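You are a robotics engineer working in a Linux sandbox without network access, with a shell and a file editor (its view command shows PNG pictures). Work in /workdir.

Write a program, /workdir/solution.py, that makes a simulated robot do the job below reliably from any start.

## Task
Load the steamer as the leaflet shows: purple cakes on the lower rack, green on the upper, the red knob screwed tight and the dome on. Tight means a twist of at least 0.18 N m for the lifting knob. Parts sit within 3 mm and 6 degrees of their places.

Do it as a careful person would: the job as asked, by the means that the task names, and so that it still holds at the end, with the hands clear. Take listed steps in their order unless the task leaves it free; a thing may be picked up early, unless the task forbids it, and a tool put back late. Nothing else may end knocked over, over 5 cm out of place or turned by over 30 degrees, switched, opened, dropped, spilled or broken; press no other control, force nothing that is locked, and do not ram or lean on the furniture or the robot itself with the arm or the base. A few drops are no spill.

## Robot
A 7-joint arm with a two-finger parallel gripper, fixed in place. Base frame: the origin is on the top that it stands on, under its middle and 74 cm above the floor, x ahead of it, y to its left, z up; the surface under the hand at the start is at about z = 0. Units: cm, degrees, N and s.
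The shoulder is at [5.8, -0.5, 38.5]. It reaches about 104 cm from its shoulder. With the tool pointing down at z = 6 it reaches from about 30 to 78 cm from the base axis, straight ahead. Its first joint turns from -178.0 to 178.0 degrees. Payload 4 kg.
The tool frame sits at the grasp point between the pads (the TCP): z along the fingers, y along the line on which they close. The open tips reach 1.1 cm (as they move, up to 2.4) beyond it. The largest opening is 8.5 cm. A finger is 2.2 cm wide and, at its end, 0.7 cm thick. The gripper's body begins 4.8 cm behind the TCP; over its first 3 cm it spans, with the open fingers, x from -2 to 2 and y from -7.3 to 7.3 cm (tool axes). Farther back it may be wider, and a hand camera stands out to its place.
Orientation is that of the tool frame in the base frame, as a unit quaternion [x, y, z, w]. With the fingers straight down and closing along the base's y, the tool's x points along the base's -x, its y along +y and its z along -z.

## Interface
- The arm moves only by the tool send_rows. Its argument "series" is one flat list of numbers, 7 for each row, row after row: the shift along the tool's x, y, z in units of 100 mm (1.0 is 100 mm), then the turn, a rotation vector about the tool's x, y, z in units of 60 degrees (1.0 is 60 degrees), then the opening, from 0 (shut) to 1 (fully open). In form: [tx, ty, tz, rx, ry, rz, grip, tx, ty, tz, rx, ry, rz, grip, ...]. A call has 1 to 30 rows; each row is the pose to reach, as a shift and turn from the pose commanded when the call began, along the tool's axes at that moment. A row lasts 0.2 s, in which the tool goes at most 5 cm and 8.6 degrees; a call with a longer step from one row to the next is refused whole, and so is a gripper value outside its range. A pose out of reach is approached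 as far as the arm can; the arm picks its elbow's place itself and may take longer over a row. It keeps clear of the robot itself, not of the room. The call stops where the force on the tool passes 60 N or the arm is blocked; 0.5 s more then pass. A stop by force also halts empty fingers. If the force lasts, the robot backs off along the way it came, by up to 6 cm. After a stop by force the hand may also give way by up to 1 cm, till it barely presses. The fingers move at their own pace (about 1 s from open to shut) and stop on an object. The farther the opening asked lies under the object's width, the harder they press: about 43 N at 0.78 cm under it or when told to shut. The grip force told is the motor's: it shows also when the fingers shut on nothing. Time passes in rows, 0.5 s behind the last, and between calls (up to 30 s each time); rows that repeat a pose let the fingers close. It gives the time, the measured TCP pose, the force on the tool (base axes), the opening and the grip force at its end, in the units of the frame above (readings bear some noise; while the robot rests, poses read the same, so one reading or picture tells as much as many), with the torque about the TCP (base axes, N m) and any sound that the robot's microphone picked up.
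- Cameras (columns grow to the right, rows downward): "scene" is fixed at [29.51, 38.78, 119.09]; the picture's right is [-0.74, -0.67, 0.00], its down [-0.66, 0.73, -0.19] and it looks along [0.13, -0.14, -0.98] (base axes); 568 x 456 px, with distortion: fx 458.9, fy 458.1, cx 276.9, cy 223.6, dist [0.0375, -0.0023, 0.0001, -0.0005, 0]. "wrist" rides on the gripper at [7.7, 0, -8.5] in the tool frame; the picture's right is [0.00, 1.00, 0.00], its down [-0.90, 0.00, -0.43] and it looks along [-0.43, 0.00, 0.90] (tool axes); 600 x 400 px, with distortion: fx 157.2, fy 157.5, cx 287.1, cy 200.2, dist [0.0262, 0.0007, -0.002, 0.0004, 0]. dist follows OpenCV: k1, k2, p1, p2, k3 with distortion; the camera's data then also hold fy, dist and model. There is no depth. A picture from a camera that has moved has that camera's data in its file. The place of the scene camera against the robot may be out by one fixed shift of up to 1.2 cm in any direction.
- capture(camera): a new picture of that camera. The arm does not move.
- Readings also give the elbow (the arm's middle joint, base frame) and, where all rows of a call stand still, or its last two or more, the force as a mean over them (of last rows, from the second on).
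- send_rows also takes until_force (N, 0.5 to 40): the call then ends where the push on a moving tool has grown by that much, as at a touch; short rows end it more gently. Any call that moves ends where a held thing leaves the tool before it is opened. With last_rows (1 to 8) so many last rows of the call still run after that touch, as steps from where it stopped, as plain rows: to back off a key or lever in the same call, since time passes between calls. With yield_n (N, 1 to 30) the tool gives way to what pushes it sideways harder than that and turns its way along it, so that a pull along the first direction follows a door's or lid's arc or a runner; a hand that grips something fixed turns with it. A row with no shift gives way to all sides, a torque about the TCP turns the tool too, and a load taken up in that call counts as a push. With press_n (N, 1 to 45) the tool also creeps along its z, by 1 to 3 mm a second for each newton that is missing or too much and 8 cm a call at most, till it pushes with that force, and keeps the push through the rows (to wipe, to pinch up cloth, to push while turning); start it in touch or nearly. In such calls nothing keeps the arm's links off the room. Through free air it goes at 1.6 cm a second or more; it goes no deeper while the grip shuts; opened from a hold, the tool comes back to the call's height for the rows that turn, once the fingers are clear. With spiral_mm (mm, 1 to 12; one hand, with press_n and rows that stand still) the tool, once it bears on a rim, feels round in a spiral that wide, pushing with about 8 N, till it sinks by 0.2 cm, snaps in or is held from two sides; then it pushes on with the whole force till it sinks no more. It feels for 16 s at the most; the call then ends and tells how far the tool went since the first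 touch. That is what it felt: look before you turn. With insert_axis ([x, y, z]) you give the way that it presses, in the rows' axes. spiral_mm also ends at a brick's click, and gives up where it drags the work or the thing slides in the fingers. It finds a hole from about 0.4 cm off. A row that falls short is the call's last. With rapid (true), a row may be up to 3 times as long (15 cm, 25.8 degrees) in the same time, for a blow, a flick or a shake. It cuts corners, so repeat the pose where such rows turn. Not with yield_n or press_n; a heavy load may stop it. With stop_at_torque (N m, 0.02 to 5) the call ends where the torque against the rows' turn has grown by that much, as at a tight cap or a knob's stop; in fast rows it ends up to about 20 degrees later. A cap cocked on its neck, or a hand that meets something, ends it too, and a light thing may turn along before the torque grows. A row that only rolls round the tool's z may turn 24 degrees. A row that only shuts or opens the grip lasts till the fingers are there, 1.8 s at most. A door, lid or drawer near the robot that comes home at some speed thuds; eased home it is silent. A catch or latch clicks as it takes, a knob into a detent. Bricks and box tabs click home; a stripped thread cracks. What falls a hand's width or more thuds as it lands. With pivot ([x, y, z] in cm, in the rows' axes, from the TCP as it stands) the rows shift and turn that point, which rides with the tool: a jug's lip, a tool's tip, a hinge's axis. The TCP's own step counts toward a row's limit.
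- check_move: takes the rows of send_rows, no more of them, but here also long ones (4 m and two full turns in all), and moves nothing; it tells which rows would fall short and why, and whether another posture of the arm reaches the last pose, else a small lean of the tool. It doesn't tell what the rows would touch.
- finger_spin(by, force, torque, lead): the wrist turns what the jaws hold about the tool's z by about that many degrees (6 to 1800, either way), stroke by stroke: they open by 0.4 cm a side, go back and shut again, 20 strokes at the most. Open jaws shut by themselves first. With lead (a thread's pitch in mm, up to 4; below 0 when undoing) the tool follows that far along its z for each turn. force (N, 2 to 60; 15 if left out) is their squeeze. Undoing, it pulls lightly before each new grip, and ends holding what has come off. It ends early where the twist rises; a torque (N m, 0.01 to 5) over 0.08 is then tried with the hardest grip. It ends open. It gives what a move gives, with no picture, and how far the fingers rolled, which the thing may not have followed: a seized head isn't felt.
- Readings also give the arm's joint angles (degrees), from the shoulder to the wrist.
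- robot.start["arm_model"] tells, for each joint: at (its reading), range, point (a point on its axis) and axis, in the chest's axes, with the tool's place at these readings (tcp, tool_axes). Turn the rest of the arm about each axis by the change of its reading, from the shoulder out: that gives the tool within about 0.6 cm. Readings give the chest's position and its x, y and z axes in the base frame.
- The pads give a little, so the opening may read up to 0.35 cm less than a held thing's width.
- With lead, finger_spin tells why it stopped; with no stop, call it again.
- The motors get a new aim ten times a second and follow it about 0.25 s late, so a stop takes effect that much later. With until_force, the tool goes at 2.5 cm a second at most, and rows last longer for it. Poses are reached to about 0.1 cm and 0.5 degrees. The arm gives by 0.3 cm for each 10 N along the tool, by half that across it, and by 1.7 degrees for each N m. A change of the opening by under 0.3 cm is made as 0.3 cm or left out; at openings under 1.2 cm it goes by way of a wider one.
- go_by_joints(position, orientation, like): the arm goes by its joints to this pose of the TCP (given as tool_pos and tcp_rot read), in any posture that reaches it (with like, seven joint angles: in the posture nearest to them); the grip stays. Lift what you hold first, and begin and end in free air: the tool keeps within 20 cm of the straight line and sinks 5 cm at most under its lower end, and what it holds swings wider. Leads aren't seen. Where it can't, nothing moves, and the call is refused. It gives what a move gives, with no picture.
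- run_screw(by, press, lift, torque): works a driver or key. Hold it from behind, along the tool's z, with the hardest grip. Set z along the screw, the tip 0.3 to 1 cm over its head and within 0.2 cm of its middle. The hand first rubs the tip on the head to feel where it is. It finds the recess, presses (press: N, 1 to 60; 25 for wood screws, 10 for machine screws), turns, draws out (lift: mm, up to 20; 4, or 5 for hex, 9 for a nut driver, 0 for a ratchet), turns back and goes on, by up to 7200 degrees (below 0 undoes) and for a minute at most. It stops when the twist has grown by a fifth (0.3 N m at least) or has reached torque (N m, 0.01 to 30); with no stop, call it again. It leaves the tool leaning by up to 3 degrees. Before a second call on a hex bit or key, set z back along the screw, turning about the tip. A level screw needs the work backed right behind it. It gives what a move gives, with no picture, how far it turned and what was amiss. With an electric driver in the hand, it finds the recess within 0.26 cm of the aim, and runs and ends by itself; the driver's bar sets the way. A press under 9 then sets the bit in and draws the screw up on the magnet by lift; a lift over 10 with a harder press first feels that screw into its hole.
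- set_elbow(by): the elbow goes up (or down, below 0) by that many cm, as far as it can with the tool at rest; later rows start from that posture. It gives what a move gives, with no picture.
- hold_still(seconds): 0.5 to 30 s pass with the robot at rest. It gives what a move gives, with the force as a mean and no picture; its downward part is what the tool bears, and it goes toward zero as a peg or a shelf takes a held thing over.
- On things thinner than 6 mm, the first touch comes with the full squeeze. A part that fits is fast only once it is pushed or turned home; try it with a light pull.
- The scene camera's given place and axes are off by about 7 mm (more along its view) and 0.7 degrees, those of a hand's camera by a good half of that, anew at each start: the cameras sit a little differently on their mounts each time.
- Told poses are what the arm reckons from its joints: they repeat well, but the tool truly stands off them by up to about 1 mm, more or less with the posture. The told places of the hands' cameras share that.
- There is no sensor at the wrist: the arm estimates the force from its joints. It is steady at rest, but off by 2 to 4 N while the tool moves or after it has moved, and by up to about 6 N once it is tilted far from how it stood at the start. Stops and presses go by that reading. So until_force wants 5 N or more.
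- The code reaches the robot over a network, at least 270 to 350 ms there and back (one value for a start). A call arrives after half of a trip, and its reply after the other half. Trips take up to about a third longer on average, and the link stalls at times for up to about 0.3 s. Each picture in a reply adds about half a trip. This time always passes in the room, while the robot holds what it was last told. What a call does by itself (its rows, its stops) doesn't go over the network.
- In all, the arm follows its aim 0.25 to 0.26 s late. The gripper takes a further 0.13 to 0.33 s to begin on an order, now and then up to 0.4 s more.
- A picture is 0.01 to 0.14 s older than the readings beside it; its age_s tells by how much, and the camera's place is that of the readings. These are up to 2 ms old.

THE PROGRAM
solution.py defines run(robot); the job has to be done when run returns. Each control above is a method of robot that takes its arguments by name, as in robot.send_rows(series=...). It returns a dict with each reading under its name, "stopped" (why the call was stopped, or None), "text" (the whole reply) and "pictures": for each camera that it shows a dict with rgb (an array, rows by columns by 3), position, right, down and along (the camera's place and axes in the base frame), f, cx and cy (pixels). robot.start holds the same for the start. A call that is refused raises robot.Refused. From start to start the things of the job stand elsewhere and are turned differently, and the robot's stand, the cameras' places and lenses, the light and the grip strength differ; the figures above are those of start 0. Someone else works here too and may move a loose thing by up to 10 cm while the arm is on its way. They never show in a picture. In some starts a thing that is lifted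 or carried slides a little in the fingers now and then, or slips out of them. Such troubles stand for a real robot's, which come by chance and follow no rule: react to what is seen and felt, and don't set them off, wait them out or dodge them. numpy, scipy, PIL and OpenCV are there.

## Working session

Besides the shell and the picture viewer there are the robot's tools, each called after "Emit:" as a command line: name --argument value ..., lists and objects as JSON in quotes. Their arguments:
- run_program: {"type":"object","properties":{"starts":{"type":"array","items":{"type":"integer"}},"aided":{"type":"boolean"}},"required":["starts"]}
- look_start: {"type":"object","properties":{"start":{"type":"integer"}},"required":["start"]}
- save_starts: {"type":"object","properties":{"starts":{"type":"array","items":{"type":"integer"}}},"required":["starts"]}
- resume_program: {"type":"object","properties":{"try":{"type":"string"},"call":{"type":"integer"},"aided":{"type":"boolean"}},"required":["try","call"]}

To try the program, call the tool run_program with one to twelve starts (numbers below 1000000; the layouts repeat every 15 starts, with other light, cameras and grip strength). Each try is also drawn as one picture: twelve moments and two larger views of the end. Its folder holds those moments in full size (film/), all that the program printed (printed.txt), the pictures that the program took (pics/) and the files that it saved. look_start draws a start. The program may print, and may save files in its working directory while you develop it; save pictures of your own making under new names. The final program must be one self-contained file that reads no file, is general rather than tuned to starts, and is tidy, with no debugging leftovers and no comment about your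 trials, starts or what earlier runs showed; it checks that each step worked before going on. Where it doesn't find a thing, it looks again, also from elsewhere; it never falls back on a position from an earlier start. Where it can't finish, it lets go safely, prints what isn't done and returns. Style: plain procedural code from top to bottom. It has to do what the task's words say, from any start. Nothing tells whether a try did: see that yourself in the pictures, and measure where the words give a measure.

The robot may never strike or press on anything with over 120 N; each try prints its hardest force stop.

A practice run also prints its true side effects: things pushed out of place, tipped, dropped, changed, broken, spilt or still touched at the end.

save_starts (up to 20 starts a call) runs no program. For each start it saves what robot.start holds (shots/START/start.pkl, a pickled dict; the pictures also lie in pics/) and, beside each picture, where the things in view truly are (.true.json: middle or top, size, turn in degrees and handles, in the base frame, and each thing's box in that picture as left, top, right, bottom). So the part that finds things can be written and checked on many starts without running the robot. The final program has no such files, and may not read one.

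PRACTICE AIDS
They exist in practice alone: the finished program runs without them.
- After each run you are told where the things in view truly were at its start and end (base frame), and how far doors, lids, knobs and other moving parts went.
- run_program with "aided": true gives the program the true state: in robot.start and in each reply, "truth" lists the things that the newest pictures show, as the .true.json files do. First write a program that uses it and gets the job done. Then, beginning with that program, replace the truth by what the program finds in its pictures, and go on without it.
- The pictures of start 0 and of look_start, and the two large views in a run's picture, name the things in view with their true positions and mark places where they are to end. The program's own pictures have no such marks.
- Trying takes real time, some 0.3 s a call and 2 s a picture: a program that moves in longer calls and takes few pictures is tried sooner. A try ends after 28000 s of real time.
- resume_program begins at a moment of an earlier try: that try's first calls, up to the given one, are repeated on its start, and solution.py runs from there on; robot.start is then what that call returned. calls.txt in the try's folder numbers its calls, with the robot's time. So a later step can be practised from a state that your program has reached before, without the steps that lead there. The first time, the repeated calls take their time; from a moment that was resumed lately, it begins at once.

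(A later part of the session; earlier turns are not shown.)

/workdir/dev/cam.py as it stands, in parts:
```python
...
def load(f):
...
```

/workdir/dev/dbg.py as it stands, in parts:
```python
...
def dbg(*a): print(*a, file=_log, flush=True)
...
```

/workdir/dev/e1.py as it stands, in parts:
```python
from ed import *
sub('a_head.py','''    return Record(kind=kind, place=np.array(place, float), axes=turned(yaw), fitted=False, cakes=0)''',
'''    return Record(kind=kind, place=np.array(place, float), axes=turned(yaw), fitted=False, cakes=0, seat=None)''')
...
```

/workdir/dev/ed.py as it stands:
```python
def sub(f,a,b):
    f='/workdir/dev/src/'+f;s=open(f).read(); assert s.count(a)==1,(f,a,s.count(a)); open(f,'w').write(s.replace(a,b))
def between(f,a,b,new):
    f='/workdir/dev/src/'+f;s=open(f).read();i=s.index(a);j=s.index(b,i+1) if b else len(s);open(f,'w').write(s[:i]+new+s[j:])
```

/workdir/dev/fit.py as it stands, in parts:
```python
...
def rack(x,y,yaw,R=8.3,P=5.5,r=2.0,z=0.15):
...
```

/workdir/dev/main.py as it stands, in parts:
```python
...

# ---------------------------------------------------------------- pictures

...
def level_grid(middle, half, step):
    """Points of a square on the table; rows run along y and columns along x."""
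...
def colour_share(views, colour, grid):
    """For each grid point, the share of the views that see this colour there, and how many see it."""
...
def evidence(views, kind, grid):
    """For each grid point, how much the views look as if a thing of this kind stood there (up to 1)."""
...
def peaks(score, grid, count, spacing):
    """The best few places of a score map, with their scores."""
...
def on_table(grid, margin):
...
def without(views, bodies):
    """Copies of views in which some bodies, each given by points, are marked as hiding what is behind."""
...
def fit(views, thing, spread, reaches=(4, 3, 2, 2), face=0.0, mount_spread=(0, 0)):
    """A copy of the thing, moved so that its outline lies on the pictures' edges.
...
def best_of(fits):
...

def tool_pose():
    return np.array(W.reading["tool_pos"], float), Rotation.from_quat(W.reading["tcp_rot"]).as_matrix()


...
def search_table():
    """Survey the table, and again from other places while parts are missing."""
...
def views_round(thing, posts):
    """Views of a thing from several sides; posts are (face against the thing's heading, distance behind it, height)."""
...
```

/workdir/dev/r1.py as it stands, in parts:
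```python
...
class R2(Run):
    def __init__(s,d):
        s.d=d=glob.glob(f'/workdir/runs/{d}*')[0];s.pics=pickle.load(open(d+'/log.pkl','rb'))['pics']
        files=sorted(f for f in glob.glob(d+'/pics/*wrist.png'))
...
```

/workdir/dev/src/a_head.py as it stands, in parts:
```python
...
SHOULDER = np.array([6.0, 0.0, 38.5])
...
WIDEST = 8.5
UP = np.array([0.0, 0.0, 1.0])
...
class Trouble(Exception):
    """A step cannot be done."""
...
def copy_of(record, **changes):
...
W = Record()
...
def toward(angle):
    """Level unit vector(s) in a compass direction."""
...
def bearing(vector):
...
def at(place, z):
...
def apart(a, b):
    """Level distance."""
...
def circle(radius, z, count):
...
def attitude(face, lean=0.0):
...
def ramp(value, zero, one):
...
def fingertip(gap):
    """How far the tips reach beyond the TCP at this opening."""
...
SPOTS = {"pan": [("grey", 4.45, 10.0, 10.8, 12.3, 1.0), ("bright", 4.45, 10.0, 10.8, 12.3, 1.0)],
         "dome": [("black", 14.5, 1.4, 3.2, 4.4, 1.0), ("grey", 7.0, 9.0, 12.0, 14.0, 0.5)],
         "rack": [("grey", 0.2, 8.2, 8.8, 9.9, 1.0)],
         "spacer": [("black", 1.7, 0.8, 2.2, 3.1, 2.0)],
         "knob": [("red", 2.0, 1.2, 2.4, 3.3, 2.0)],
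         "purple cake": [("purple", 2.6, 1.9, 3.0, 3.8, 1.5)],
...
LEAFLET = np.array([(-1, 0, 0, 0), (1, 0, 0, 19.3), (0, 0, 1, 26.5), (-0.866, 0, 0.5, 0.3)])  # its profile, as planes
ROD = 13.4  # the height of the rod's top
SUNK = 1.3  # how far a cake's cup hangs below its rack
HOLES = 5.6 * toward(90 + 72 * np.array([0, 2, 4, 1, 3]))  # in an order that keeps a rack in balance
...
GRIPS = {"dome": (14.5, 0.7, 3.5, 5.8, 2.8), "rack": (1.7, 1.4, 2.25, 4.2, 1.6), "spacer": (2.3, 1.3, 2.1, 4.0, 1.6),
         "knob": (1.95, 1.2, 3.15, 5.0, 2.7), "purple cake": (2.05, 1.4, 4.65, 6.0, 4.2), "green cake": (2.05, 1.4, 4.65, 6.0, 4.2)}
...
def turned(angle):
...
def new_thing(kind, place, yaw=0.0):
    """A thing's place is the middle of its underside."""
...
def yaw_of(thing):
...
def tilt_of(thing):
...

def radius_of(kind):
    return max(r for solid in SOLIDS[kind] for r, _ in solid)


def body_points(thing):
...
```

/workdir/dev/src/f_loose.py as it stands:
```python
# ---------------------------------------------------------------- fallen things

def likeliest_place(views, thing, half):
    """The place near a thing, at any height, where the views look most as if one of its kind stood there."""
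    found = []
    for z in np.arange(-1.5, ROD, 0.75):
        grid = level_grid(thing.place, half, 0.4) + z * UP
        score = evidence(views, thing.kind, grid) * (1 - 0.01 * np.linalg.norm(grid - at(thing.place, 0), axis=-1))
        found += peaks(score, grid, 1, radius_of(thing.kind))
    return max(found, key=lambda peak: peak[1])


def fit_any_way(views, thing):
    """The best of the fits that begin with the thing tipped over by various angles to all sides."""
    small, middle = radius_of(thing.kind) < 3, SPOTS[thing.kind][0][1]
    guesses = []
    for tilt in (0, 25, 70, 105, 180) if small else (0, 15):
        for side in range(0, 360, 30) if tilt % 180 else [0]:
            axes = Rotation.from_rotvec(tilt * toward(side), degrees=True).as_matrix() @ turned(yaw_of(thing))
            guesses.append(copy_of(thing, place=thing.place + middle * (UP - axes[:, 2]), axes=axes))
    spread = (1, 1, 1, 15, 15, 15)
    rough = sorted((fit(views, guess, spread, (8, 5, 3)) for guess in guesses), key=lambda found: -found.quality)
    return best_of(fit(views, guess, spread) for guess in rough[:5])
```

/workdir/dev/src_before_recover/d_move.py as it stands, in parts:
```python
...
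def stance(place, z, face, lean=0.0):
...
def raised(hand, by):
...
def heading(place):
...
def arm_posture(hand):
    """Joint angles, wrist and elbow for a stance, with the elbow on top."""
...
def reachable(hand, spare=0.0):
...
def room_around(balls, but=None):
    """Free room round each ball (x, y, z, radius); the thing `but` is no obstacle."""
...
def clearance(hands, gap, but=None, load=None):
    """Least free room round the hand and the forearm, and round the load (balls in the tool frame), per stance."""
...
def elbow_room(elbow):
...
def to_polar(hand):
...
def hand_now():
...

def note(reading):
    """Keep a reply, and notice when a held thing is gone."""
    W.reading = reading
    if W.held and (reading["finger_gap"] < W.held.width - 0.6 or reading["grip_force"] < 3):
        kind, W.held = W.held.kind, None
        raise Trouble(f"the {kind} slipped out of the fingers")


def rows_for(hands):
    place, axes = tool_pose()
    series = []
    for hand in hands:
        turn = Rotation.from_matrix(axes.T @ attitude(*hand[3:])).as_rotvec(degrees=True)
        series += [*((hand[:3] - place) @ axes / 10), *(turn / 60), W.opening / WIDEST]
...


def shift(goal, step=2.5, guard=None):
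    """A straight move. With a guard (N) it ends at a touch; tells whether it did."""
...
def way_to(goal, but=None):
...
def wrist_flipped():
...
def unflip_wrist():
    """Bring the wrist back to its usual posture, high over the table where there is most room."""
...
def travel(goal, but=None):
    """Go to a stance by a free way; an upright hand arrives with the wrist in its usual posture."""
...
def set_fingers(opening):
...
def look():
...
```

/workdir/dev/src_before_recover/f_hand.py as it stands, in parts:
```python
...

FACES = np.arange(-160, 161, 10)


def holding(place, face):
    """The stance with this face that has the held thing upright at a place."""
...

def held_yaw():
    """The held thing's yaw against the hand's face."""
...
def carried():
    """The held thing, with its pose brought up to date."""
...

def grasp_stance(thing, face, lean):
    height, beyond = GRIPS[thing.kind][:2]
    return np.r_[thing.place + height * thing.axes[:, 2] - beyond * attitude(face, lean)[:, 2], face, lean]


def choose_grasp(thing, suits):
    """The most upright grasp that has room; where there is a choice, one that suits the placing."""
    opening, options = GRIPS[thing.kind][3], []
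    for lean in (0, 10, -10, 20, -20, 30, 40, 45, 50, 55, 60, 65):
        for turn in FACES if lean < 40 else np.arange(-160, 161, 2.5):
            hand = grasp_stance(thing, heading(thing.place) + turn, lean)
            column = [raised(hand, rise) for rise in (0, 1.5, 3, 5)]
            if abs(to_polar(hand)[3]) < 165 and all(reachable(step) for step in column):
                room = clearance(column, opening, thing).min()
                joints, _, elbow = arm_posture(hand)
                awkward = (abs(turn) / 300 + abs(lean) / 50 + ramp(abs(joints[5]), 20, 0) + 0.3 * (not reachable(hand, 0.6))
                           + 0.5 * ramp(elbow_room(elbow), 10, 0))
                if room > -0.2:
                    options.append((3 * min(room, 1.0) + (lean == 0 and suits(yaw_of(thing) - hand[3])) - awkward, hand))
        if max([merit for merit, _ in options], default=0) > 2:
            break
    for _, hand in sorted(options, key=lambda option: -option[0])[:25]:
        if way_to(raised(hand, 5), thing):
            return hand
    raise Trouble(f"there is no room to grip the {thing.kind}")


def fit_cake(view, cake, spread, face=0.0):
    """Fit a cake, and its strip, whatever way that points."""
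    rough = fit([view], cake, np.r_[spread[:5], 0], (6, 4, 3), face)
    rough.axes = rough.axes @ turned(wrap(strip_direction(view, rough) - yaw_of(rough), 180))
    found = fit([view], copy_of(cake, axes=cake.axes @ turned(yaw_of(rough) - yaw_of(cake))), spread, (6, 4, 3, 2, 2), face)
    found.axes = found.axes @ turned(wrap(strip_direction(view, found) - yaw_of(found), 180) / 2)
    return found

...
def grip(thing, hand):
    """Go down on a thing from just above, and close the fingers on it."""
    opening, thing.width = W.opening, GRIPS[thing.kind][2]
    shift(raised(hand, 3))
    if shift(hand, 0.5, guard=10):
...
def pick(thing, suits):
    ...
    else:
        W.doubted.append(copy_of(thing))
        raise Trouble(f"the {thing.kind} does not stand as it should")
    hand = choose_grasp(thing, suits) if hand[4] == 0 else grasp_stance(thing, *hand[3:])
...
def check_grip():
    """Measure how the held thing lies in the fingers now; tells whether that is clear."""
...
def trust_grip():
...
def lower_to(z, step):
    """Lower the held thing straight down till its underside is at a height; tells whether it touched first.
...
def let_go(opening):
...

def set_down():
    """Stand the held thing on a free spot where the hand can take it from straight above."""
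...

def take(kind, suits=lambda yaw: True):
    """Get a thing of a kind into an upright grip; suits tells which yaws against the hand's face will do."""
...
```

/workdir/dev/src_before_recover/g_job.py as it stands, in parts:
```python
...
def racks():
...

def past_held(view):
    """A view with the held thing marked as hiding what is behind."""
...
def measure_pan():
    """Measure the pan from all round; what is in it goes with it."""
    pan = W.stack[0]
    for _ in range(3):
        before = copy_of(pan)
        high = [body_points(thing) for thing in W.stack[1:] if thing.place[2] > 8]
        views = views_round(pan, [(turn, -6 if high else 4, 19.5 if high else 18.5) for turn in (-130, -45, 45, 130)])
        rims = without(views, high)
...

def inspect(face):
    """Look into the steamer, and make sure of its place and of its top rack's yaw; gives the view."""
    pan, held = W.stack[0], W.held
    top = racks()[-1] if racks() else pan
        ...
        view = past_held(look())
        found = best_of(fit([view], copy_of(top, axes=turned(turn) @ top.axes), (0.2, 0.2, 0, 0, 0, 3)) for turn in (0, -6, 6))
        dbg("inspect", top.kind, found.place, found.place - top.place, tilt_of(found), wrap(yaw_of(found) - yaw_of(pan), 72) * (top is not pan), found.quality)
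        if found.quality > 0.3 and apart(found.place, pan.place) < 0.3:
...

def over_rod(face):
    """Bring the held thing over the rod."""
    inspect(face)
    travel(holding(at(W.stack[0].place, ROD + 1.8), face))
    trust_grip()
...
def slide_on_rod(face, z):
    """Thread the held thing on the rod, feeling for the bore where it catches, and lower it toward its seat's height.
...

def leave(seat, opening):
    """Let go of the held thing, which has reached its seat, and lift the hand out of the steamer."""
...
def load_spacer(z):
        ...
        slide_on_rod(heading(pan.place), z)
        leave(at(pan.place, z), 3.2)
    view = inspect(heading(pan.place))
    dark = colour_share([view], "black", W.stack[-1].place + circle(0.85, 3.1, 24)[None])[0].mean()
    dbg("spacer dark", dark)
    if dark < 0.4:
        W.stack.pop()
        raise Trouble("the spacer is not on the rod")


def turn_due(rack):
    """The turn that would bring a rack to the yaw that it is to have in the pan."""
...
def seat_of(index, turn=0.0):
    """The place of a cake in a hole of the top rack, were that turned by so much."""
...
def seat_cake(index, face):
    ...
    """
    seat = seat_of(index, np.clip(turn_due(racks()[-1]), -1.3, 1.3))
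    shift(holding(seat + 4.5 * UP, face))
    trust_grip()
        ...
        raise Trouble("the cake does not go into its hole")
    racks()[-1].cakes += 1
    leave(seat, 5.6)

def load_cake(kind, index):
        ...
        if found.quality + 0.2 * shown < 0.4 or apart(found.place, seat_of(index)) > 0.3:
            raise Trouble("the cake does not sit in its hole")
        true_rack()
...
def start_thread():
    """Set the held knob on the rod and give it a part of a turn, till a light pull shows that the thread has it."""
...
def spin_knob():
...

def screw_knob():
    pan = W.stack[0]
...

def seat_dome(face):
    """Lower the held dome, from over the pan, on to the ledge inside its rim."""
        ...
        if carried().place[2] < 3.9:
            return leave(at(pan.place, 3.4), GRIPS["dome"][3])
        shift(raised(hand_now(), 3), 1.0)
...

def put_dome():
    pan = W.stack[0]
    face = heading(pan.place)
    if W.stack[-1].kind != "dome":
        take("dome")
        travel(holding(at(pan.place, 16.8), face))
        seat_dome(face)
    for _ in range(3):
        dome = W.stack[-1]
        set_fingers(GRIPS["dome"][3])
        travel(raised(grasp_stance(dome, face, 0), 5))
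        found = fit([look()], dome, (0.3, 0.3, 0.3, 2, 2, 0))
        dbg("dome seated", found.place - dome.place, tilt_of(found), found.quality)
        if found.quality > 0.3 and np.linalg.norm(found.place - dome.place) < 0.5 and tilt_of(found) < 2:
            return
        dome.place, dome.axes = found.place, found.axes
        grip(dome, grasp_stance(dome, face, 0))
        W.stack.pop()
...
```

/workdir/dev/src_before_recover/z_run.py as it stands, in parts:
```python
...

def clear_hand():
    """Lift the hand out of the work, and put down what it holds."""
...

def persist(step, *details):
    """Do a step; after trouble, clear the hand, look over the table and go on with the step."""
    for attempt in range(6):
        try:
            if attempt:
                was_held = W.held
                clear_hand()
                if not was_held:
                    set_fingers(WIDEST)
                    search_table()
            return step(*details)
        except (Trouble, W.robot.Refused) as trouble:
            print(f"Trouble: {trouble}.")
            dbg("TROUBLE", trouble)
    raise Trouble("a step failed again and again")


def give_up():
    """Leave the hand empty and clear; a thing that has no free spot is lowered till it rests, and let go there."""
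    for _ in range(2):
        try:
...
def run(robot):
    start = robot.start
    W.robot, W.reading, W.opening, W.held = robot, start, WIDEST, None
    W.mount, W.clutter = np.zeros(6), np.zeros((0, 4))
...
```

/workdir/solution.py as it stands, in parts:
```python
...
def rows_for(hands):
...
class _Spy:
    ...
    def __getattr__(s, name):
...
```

```bash
cd /workdir/dev; cat > e2.py <<'EOF'
from ed import *
between('d_move.py','def note(','def rows_for','''def note(reading):
    """Keep a reply, and notice when a held thing is gone."""
    W.reading = reading
    if W.held and (reading["finger_gap"] < W.held.width - 0.6 or reading["grip_force"] < 3):
        thing, W.held = carried(), None
        if thing.seat is not None and apart(thing.place, thing.seat) < 0.6:
            settle(thing)  # it has most likely dropped into its seat, which its step goes on to check
        elif thing not in W.stack:
            W.fallen = thing
        raise Trouble(f"the {thing.kind} slipped out of the fingers")


''')
between('f_hand.py','def holding(','def held_yaw','''def upright_lean(axis):
    """The lean at which an axis, given in the tool frame, points up."""
    return np.degrees(np.arctan2(axis[0], -axis[2]))


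def holding(place, face):
    """The stance with this face that has the held thing at a place, and as upright as the hand can make it."""
    lean = np.clip(upright_lean(W.held.grip_axes[:, 2]), *LEANS)
    return np.r_[place - attitude(face, lean) @ W.held.grip_place, face, lean]


''')
sub('f_hand.py','FACES = np.arange(-160, 161, 10)\n','FACES = np.arange(-160, 161, 10)\nLEANS = (-30, 65)  # how far the hand can lean when it is down at the table\n')
between('f_hand.py','def grasp_stance','def fit_cake','''def grasp_stance(thing, face, lean):
    """The stance that grips a thing, with the fingertips off what it rests on."""
    height, beyond, width = GRIPS[thing.kind][:3]
    axes, middle = attitude(face, lean), thing.place + height * thing.axes[:, 2]
    tips_below = (beyond - fingertip(width)) * axes[2, 2] + 1.1 * abs(axes[2, 0])
    middle[2] = max(middle[2], body_points(thing)[:, 2].min() + tips_below + 0.35)
    return np.r_[middle - beyond * axes[:, 2], face, lean]


def choose_grasp(thing, suits=lambda yaw: False):
    """The grasp across a thing's axis that has room and leans least; if there is a choice, one that suits the placing."""
    opening, options = GRIPS[thing.kind][3], []
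    for lean in (0, 10, -10, 20, -20, -30, 30, 40, 45, 50, 55, 60, 65):
        for turn in FACES if lean < 40 else np.arange(-160, 161, 2.5):
            hand = grasp_stance(thing, heading(thing.place) + turn, lean)
            column = [raised(hand, rise) for rise in (0, 1.5, 3, 5)]
            axis = thing.axes[:, 2] @ attitude(*hand[3:])
            if abs(axis[1]) < 0.1 and abs(to_polar(hand)[3]) < 165 and all(reachable(step) for step in column):
                room = clearance(column, opening, thing).min()
                joints, _, elbow = arm_posture(hand)
                tilt_left = abs(upright_lean(axis) - np.clip(upright_lean(axis), *LEANS))
                awkward = (abs(turn) / 300 + abs(lean) / 50 + tilt_left / 10 + ramp(abs(joints[5]), 20, 0)
                           + 0.3 * (not reachable(hand, 0.6)) + 0.5 * ramp(elbow_room(elbow), 10, 0))
                if room > -0.2:
                    options.append((3 * min(room, 1.0) + (lean == 0 and suits(yaw_of(thing) - hand[3])) - awkward, hand))
        if max([merit for merit, _ in options], default=0) > 2:
            break
    for _, hand in sorted(options, key=lambda option: -option[0])[:25]:
        if way_to(raised(hand, 5), thing):
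            return hand
    raise Trouble(f"there is no room to grip the {thing.kind}")


''')
sub('f_hand.py','''    opening, thing.width = W.opening, GRIPS[thing.kind][2]
''','''    opening, thing.width, thing.seat = W.opening, GRIPS[thing.kind][2], None
''')
sub('f_hand.py','''        W.doubted.append(copy_of(thing))
        raise Trouble(f"the {thing.kind} does not stand''','''        W.fallen = thing
        raise Trouble(f"the {thing.kind} does not stand''')
between('f_hand.py','def set_down','def take(','''def droop():
    """How far the held thing reaches below the middle of its underside, when it is as upright as the hand can make it."""
    axes = attitude(*holding(UP, 0)[3:]) @ W.held.grip_axes
    return -body_points(copy_of(W.held, place=0 * UP, axes=axes))[:, 2].min()


def set_down():
    """Stand the held thing on a free spot where the hand can take it from straight above."""
    thing = carried()
    grid = level_grid(SHOULDER + [20, 0, 0], 50, 2.0)
    span = np.linalg.norm(grid - at(SHOULDER, 0), axis=-1)
    spots = grid[on_table(grid, radius_of(thing.kind) + 4) & (span > 32) & (span < 66)]
    room = room_around(np.c_[spots, np.full(len(spots), radius_of(thing.kind))])
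    merit = 8 * np.minimum(room, 5) - np.linalg.norm(spots - thing.place, axis=1)
    for index in np.argsort(-merit)[:60]:
        for turn in sorted(FACES[::3], key=lambda turn: abs(turn - to_polar(hand_now())[3])):
            hand = holding(at(spots[index], droop()), heading(spots[index]) + turn)
            column = [raised(hand, rise) for rise in (0, 2, 5)]
            if (room[index] > 1 and all(reachable(step, 1) and abs(arm_posture(step)[0][5]) > 15 for step in column)
                    and elbow_room(arm_posture(hand)[2]) > 14
                    and clearance(column, GRIPS[thing.kind][3]).min() > 0.8 and way_to(column[-1])):
                travel(column[-1])
                check_grip()
                shift(holding(at(spots[index], droop() + 1.2), hand[3]), 1.0, guard=10)
                lower_to(droop() - 0.1, 0.15)
                let_go(GRIPS[thing.kind][3])
                stand_on_table(thing)
                shift(raised(hand_now(), 5), 1.0)
                return
    raise Trouble(f"there is no free spot for the {thing.kind}")


''')
sub('a_head.py','def radius_of(kind):','''def stand_on_table(thing):
    thing.place, thing.axes = at(thing.place, 0), turned(yaw_of(thing))


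def radius_of(kind):''')
open('/workdir/dev/src/f_loose.py','w').write('''# ---------------------------------------------------------------- fallen things

def likeliest_place(views, thing, half):
    """The place near a thing, at any height, where the views look most as if one of its kind stood; and its score."""
    found = []
    for z in np.arange(-1.5, ROD, 0.75):
        grid = level_grid(thing.place, half, 0.4) + z * UP
        score = evidence(views, thing.kind, grid) * (1 - 0.01 * np.linalg.norm(grid - thing.place, axis=-1))
        found += peaks(score, grid, 1, radius_of(thing.kind))
    return max(found, key=lambda peak: peak[1])


def fit_any_way(views, thing):
    """The best of the fits that begin with the thing tipped to all sides, as far as its kind can lie."""
    tilts = {"rack": (0, 15), "dome": (0, 15), "spacer": (0, 30, 80)}.get(thing.kind, (0, 25, 70, 105, 180))
    height, spread = SPOTS[thing.kind][0][1], (1, 1, 1, 15, 15, 15)
    rough = []
    for yaw in yaw_of(thing) + np.arange(0, 72 if thing.kind == "rack" else 1, 18):
        for tilt in tilts:
            for side in range(0, 360, 30) if tilt % 180 else [0]:
                axes = Rotation.from_rotvec(tilt * toward(side), degrees=True).as_matrix() @ turned(yaw)
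                guess = copy_of(thing, place=thing.place + height * (UP - axes[:, 2]), axes=axes)
                rough.append(fit(views, guess, spread, (8, 5, 3)))
    return best_of(fit(views, guess, spread) for guess in sorted(rough, key=lambda guess: guess.quality)[-5:])


def find_fallen(thing):
    """Find where and how a thing lies; tells whether it is to be seen near where it fell."""
    small = radius_of(thing.kind) < 3
    stand_on_table(thing)
    views = views_round(thing, [(turn, -2, 22 if small else 31) for turn in (-110, 0, 110)])
    others = [body_points(other) for other in W.things
              if other is not thing and (thing.kind == "rack" or other.kind not in ("pan", "rack"))]
    if len(views) < 2:
        return False
    thing.place, score = likeliest_place(without(views, others), thing, 24 if small else 10)
    dbg("fallen", thing.kind, len(views), thing.place, score)
    if score < 0.3:
        return False
    if small:
        views = without(views + views_round(thing, [(turn, 0, thing.place[2] + 13) for turn in (-110, 0, 110)]), others)
    found = fit_any_way(views, thing)
    dbg("fallen fit", len(views), found.place, tilt_of(found), bearing(found.axes[:, 2]), found.quality)
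    thing.place, thing.axes = found.place, found.axes
    return found.quality > 0.4


def clear_hand():
    """Lift the hand out of the work, and put down what it holds."""
    if not W.held:
        set_fingers(min(max(W.opening, W.reading["finger_gap"] + 1), WIDEST))
    shift(raised(hand_now(), max(2, 18 - hand_now()[2])), 1.0, guard=12)
    if W.held:
        set_down()
    if wrist_flipped():
        unflip_wrist()


def recover(thing):
    """See that a fallen thing stands in its seat or on the table; tells whether it was found."""
    for _ in range(4):
        set_fingers(GRIPS[thing.kind][3])
        if not find_fallen(thing):
            break
        if tilt_of(thing) < 5 and thing.seat is not None and np.linalg.norm(thing.place - thing.seat) < 0.3:
            settle(thing)
            return True
        if tilt_of(thing) < 5 and thing.place[2] < 0.35:
            stand_on_table(thing)
            return True
        hand = choose_grasp(thing)
        travel(raised(hand, 5), thing)
        grip(thing, hand)
        clear_hand()
    W.doubted.append(copy_of(thing))
    return False


''')
between('z_run.py','def clear_hand','def give_up','''def persist(step, *details):
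    """Do a step; after trouble, clear the hand, find out how things stand and go on with the step."""
    for attempt in range(7):
        try:
            if attempt:
                all_known = bool(W.held)
                clear_hand()
                if W.fallen:
                    all_known, W.fallen = recover(W.fallen), None
                if not all_known:
                    set_fingers(WIDEST)
                    search_table()
            return step(*details)
        except (Trouble, W.robot.Refused) as trouble:
            print(f"Trouble: {trouble}.")
            dbg("TROUBLE", trouble)
    raise Trouble("a step failed again and again")


''')
sub('z_run.py','W.robot, W.reading, W.opening, W.held = robot, start, WIDEST, None','W.robot, W.reading, W.opening, W.held, W.fallen = robot, start, WIDEST, None, None')
# the steamer
sub('g_job.py','def past_held(view):','''def settle(thing):
    """Take a thing to be in its seat."""
    thing.place, thing.axes = thing.seat, turned(yaw_of(thing))
    W.stack.append(thing)
    if "cake" in thing.kind:
        racks()[-1].cakes += 1


def unsettle():
    """Take the last thing to be out of its seat again; gives it."""
    if "cake" in W.stack[-1].kind:
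        racks()[-1].cakes -= 1
    return W.stack.pop()


def astray(why):
    """The last thing is not in its seat, so it has to be looked for."""
    W.fallen = unsettle()
    raise Trouble(why)


def past_held(view):''')
sub('g_job.py','''        found = best_of(fit([view], copy_of(top, axes=turned(turn) @ top.axes), (0.2, 0.2, 0, 0, 0, 3)) for turn in (0, -6, 6))
''','''        turns = (0, -6, 6) if first or top is pan or top.cakes else range(-36, 36, 6)
        found = best_of(fit([view], copy_of(top, axes=turned(turn) @ top.axes), (0.2, 0.2, 0, 0, 0, 3)) for turn in turns)
        top.quality = found.quality
''')
sub('g_job.py','''def over_rod(face):
    """Bring the held thing over the rod."""
    inspect(face)
''','''def over_rod(face, z):
    """Bring the held thing over the rod, where its seat is at a height."""
    inspect(face)
    W.held.seat = at(W.stack[0].place, z)
''')
sub('g_job.py','''    over_rod(face)
    low =''','''    over_rod(face, z)
    low =''')
between('g_job.py','def leave(','def turn_due','''def leave(opening):
    """Let go of the held thing, which has reached its seat, and lift the hand out of the steamer."""
    thing, W.held = carried(), None
    settle(thing)
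    set_fingers(opening)
    shift(stance(hand_now(), max(ROD + 4.2, hand_now()[2] + 4), *hand_now()[3:]), 1.5)


def load_spacer(z):
    pan = W.stack[0]
    if W.stack[-1].kind != "spacer":
        take("spacer")
        slide_on_rod(heading(pan.place), z)
        leave(3.2)
    view = inspect(heading(pan.place))
    dark = colour_share([view], "black", W.stack[-1].place + circle(0.85, 3.1, 24)[None])[0].mean()
    dbg("spacer dark", dark)
    if dark < 0.4:
        astray("the spacer is not in its seat")


''')
sub('g_job.py','''        leave(at(pan.place, z), 3.2)
    inspect(hand_now()[3])
''','''        leave(3.2)
    inspect(hand_now()[3])
    if W.stack[-1].quality < 0.25:
        astray("the rack is not in its seat")
''')
sub('g_job.py','''    seat = seat_of(index, np.clip(turn_due(racks()[-1]), -1.3, 1.3))
''','''    W.held.seat = seat = seat_of(index, np.clip(turn_due(racks()[-1]), -1.3, 1.3))
''')
sub('g_job.py','''    racks()[-1].cakes += 1
    leave(seat, 5.6)''','''    leave(5.6)''')
sub('g_job.py','''        inspect(face)
        travel(holding(at(seat_of(index), ROD + 1.8), face))''','''        inspect(face)
        W.held.seat = seat_of(index)
        travel(holding(at(seat_of(index), ROD + 1.8), face))''')
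sub('g_job.py','''            raise Trouble("the cake does not sit in its hole")''','''            astray("the cake does not sit in its hole")''')
sub('g_job.py','''        W.stack.pop()
        rack.cakes -= 1
''','''        unsettle()
''')
between('g_job.py','def screw_knob','def seat_dome','''def measure_knob(face):
    """Measure the knob on the rod."""
    knob, view = W.stack[-1], inspect(face)
    found = best_of(fit([view], new_thing("knob", at(W.stack[0].place, z)), (0.2, 0.2, 0.4, 0, 0, 0)) for z in (NECK, ROD - 0.2))
    dbg("knob seated", found.place - at(W.stack[0].place, NECK), found.quality)
    if found.quality < 0.5:
        astray("the knob is not on the rod")
    knob.place, knob.axes = found.place, found.axes


def screw_knob():
    face, opening = heading(W.stack[0].place) - 20, GRIPS["knob"][3]
    if W.stack[-1].kind != "knob":
        take("knob")
        over_rod(face, NECK)
        start_thread()
        W.stack.append(let_go(opening))
    else:
        set_fingers(opening)
        measure_knob(face)
        travel(raised(grasp_stance(W.stack[-1], face - 40, 0), 4))
    shift(grasp_stance(W.stack[-1], face - 40, 0), 0.5, guard=10)
    tight = any(spin_knob() for _ in range(5)) and spin_knob()
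    set_fingers(opening)
    shift(raised(hand_now(), 4), 1.0)
    measure_knob(face)
    if not tight or W.stack[-1].place[2] > NECK + 0.4:
        raise Trouble("the knob is not screwed tight")


''')
sub('a_head.py',"ROD = 13.4  # the height of the rod's top\n","ROD, NECK = 13.4, 12.4  # the heights of the rod's top and of the lower end of its thread\n")
sub('g_job.py','''    pan = W.stack[0]
    for _ in range(3):
        trust_grip()
''','''    pan = W.stack[0]
    W.held.seat = at(pan.place, 3.4)
    for _ in range(3):
        trust_grip()
''')
sub('g_job.py','''return leave(at(pan.place, 3.4), GRIPS["dome"][3])''','''return leave(GRIPS["dome"][3])''')
between('g_job.py','def put_dome',None,'''def put_dome():
    pan = W.stack[0]
    face = heading(pan.place)
    if W.stack[-1].kind != "dome":
        take("dome")
        travel(holding(at(pan.place, 16.8), face))
        seat_dome(face)
    dome = W.stack[-1]
    set_fingers(GRIPS["dome"][3])
    travel(raised(grasp_stance(dome, face, 0), 5))
    found = fit([look()], dome, (0.3, 0.3, 0.3, 2, 2, 0))
    dbg("dome seated", found.place - dome.place, tilt_of(found), found.quality)
    if found.quality < 0.3 or np.linalg.norm(found.place - dome.place) > 0.5 or tilt_of(found) > 2:
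        astray("the dome does not sit in the pan")


''')
EOF
python3 e2.py && ./mk.sh;  grep -h "^dome seated" ../runs/02[13]_*/trace.txt
```

```text
1617 dev/main.py
undefined set() unused {'_restore'}
dome seated [ 0.21 -0.03  0.06] 0.3571139863873922 0.5706896551724138
dome seated [ 0.16 -0.18  0.05] 0.10578315406311593 0.5414462081128748
dome seated [ 0.06 -0.05  0.07] 0.22495915992128723 0.4459016393442623
dome seated [ 0.01 -0.04  0.03] 0.15418612789975453 0.5585284280936454
dome seated [ 0.04 -0.04  0.04] 0.2231013216640467 0.5652173913043478
dome seated [ 0.2  -0.04 -0.02] 0.2314112763717328 0.5804794520547946
dome seated [0.09 0.03 0.05] 0.1610571256131217 0.5412186379928315
dome seated [ 0.1  -0.11  0.06] 0.14459414791239442 0.4684838160136286
dome seated [0.09 0.01 0.01] 0.17100226947157082 0.5271186440677966
dome seated [ 0.16 -0.01 -0.01] 0.3204548674566788 0.5266781411359724
dome seated [ 0.17 -0.01  0.09] 0.17531322805571162 0.568695652173913
dome seated [ 0.16 -0.06  0.03] 0.2062462977064718 0.6062717770034843
dome seated [0.21 0.01 0.01] 0.14633832830679877 0.5135593220338983
dome seated [ 0.17  0.05 -0.02] 0.1456401262596363 0.6177536231884058
dome seated [0.1  0.01 0.03] 0.2658726976526054 0.5775401069518716
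dome seated [ 0.05 -0.1  -0.02] 0.26008514461397775 0.5953237410071942
dome seated [ 0.05 -0.02  0.04] 0.14000800761484458 0.5290102389078498
dome seated [-0.12  0.21 -0.27] 1.0786025091919946 0.588021778584392
dome seated [ 0.17 -0.1   0.05] 0.12649229175431645 0.5822784810126582
dome seated [0.16 0.05 0.02] 0.1930644300502138 0.5726643598615917
dome seated [ 0.13  0.07 -0.03] 0.4026668194420628 0.5454545454545454
```

```bash
cd /workdir/dev; python3 - <<'EOF'
from ed import *
sub('f_loose.py','return found.quality > 0.4','return found.quality > 0.55')
import pickle,glob
for d in sorted(glob.glob('/workdir/runs/023_*')):
    s=pickle.load(open(d+'/log.pkl','rb'))['start'];print(d[-2:],round(s['pictures']['scene']['f'],1),s['tool_pos'])
EOF
grep -l "dome seated \[-0.12" ../runs/02*/trace.txt; grep -B8 "dome seated \[-0.12" ../runs/023*/trace.txt | cut -c1-220
```

```text
21 617.6 [43.28, -32.05, 34.02]
26 437.7 [54.34, 0.6, 26.79]
27 473.9 [54.14, 4.97, 25.84]
28 525.4 [45.07, 30.4, 35.43]
29 617.6 [44.93, 27.92, 26.76]
30 490.5 [54.25, -2.82, 27.82]
31 386.8 [48.0, -25.51, 34.49]
32 358.5 [51.19, -18.23, 28.79]
33 447.2 [47.48, -16.12, 32.47]
34 491.3 [38.0, 30.63, 34.99]
35 617.6 [41.66, 13.95, 25.48]
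37 465.2 [40.54, 27.44, 29.35]
../runs/023_start33/trace.txt
../runs/023_start33/trace.txt-487 persist>persist>put_dome>seat_dome>lower_to>shift 12 {'until_force': 6} t1084 [55.99 17.72 18.49 19.92  0.36] [16 43 -6 86  5 51 -4] F [-0.2, 0.5, 0.6] 3.56 41.3 ['stopped in row 12: the
../runs/023_start33/trace.txt-488 persist>persist>put_dome>seat_dome>lower_to>shift 3 {'until_force': 6} t1086 [56.   17.71 18.49 19.81  0.23] [16 43 -6 86  5 51 -4] F [0.4, -0.6, -4.6] 3.56 41.5 ['stopped in row 3: the 
../runs/023_start33/trace.txt-dome at [56.04 17.82  3.43]
../runs/023_start33/trace.txt-489 persist>persist>put_dome>seat_dome>leave>set_fingers 1  t1088 [56.01 17.7  18.51 19.81  0.23] [16 43 -6 86  5 51 -4] F [-0.4, -0.7, -0.9] 5.83 0.0 
../runs/023_start33/trace.txt-490 persist>persist>put_dome>seat_dome>leave>shift 3  t1089 [56.02 17.68 22.54 19.81  0.23] [16 40 -6 84  5 56 -3] F [-0.4, -1.2, -0.7] 5.83 0.1 
../runs/023_start33/trace.txt-491 persist>persist>put_dome>set_fingers 1  t1090 [56.02 17.69 22.49 19.81  0.23] [16 40 -6 84  5 56 -3] F [-0.4, -1.2, -0.8] 5.83 0.1 
../runs/023_start33/trace.txt-492 persist>persist>put_dome>travel>follow>sweep 2  t1092 [56.02 17.69 23.63 19.81  0.36] [16 39 -6 83  5 58 -3] F [-0.6, -1.1, -1.0] 5.83 0.2 
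../runs/023_start33/trace.txt-493 persist>persist>put_dome>look capture
../runs/023_start33/trace.txt:dome seated [-0.12  0.21 -0.27] 1.0786025091919946 0.588021778584392
```

```bash
cd /workdir/dev; cat > inj.py <<'EOF'


# ---- fault injection (practice only). steps: 1 spacer 2 rack 3-7 purple 8 spacer 9 rack 10-14 green 15 knob 16 dome
_PLANS = {
 54.34: {1: 'tip', 2: 'carry', 4: 'view', 15: 'carry'},
 54.14: {1: 'view', 3: 'tip', 9: 'rod', 16: 'carry'},
 54.25: {1: 'rod', 2: 'view', 6: 'hole', 15: 'tip'},
 48.0: {2: 'rod', 5: 'carry', 8: 'view', 16: 'seat'},
 47.48: {3: 'carry', 7: 'view', 8: 'rod', 15: 'view'},
 38.0: {4: 'tip', 9: 'carry', 11: 'view', 15: 'rod'},
 41.66: {1: 'carry', 6: 'tip', 10: 'carry', 13: 'hole'},
 40.54: {3: 'view', 8: 'tip', 12: 'tip', 16: 'pan'},
}
_state = dict(step=-1, plan=None, plans={})
_persist2 = persist
def persist(step, *details):
    _state['step'] += 1; _state['plan'] = _state['plans'].get(_state['step'])
    return _persist2(step, *details)
def _send(s, **kw):
    who = '>'.join(fr.name for fr in _tb.extract_stack()[:-1] if 'solution' in fr.filename)
    n, plan = len(kw['series']) // 7, _state['plan']
    send = _Spy.__getattr__(s, 'send_rows')
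    if not plan or not W.held or 'take' in who: return send(**kw)
    rows, k, h = np.array(kw['series']).reshape(-1, 7), None, hand_now()
    if plan == 'carry' and 'sweep' in who and n >= 8 and h[2] > 12: k = int(0.4 * n)
    if plan == 'view' and 'sweep' in who and 'inspect' not in who and 'put_dome' not in who: k = 0
    if plan == 'pan' and 'seat_dome' in who: k = 0
    if plan == 'seat' and 'seat_dome' in who and carried().place[2] < 6: k = 0
    if plan == 'rod' and 'lower_to' in who and carried().place[2] < 13.3: k = 0
    if plan == 'rod' and 'start_thread' in who and 'lower_to' not in who: k = 0
    if plan == 'hole' and 'seat_cake' in who: k = 0
    if plan == 'tip' and 'sweep' in who:
        for z in (8, 10, 12, 15, 18):
            for lean in (70, -60):
                way = [stance(h, z, h[3], l) for l in np.linspace(0, lean, 11)]
                if k is None and all(reachable(w, 1) for w in way) and clearance(way, 6).min() > 1 and abs(z - h[2]) < 9:
                    rows = np.array(rows_for([stance(h, (z + h[2]) / 2, h[3], 0)] + way + way[-1:] * 2)).reshape(-1, 7); k = 13; n = 14
    if k is None: return send(**kw)
    if k == 0: rows = np.zeros((1, 7))
    rows[k:, 6] = min((W.held.width + 1.0) / WIDEST, 1); rows = rows[:k + 5]; rows = np.vstack([rows] + [rows[-1:]] * max(0, k + 5 - len(rows)))
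    _state['plan'] = None; dbg('INJECT', plan, W.held.kind, who[-60:]); print('INJECT', plan, W.held.kind)
    r = send(series=rows[:30].ravel().tolist())
    if plan == 'tip':
        old = W.reading; W.reading = r; g = hand_now(); W.opening = (W.held.width + 1.0); thing = carried(); W.reading = r
        send(series=rows_for([raised(g, 2), raised(g, 4)] + [stance(g, g[2] + 4, g[3], l) for l in np.linspace(g[4], 0, 11)]))
        r = send(series=[0.] * 6 + [W.opening / WIDEST])
    return r
_Spy.send_rows = _send
_run2 = run
def run(robot):
    _state['plans'] = _PLANS.get(robot.start['tool_pos'][0], {})
    _run2(robot)
_find_fallen = find_fallen
def find_fallen(thing):
    ok = _find_fallen(thing)
    t = W.robot.capture(camera='wrist').get('truth') or []; T = t['things'] if isinstance(t, dict) else t
    T = [x for x in T if thing.kind.split()[0] in x['name']]
    if T:
        x = min(T, key=lambda x: apart(x['centre'], thing.place)); dbg('fallen TRUTH', x['name'], x['centre'], 'tilt', x['tilt'], 'yaw', x['yaw'])
    return ok
EOF
./mk.sh; cat inj.py >> ../solution.py; python3 -m py_compile ../solution.py
```

```text
1617 dev/main.py
undefined set() unused {'_restore'}
```

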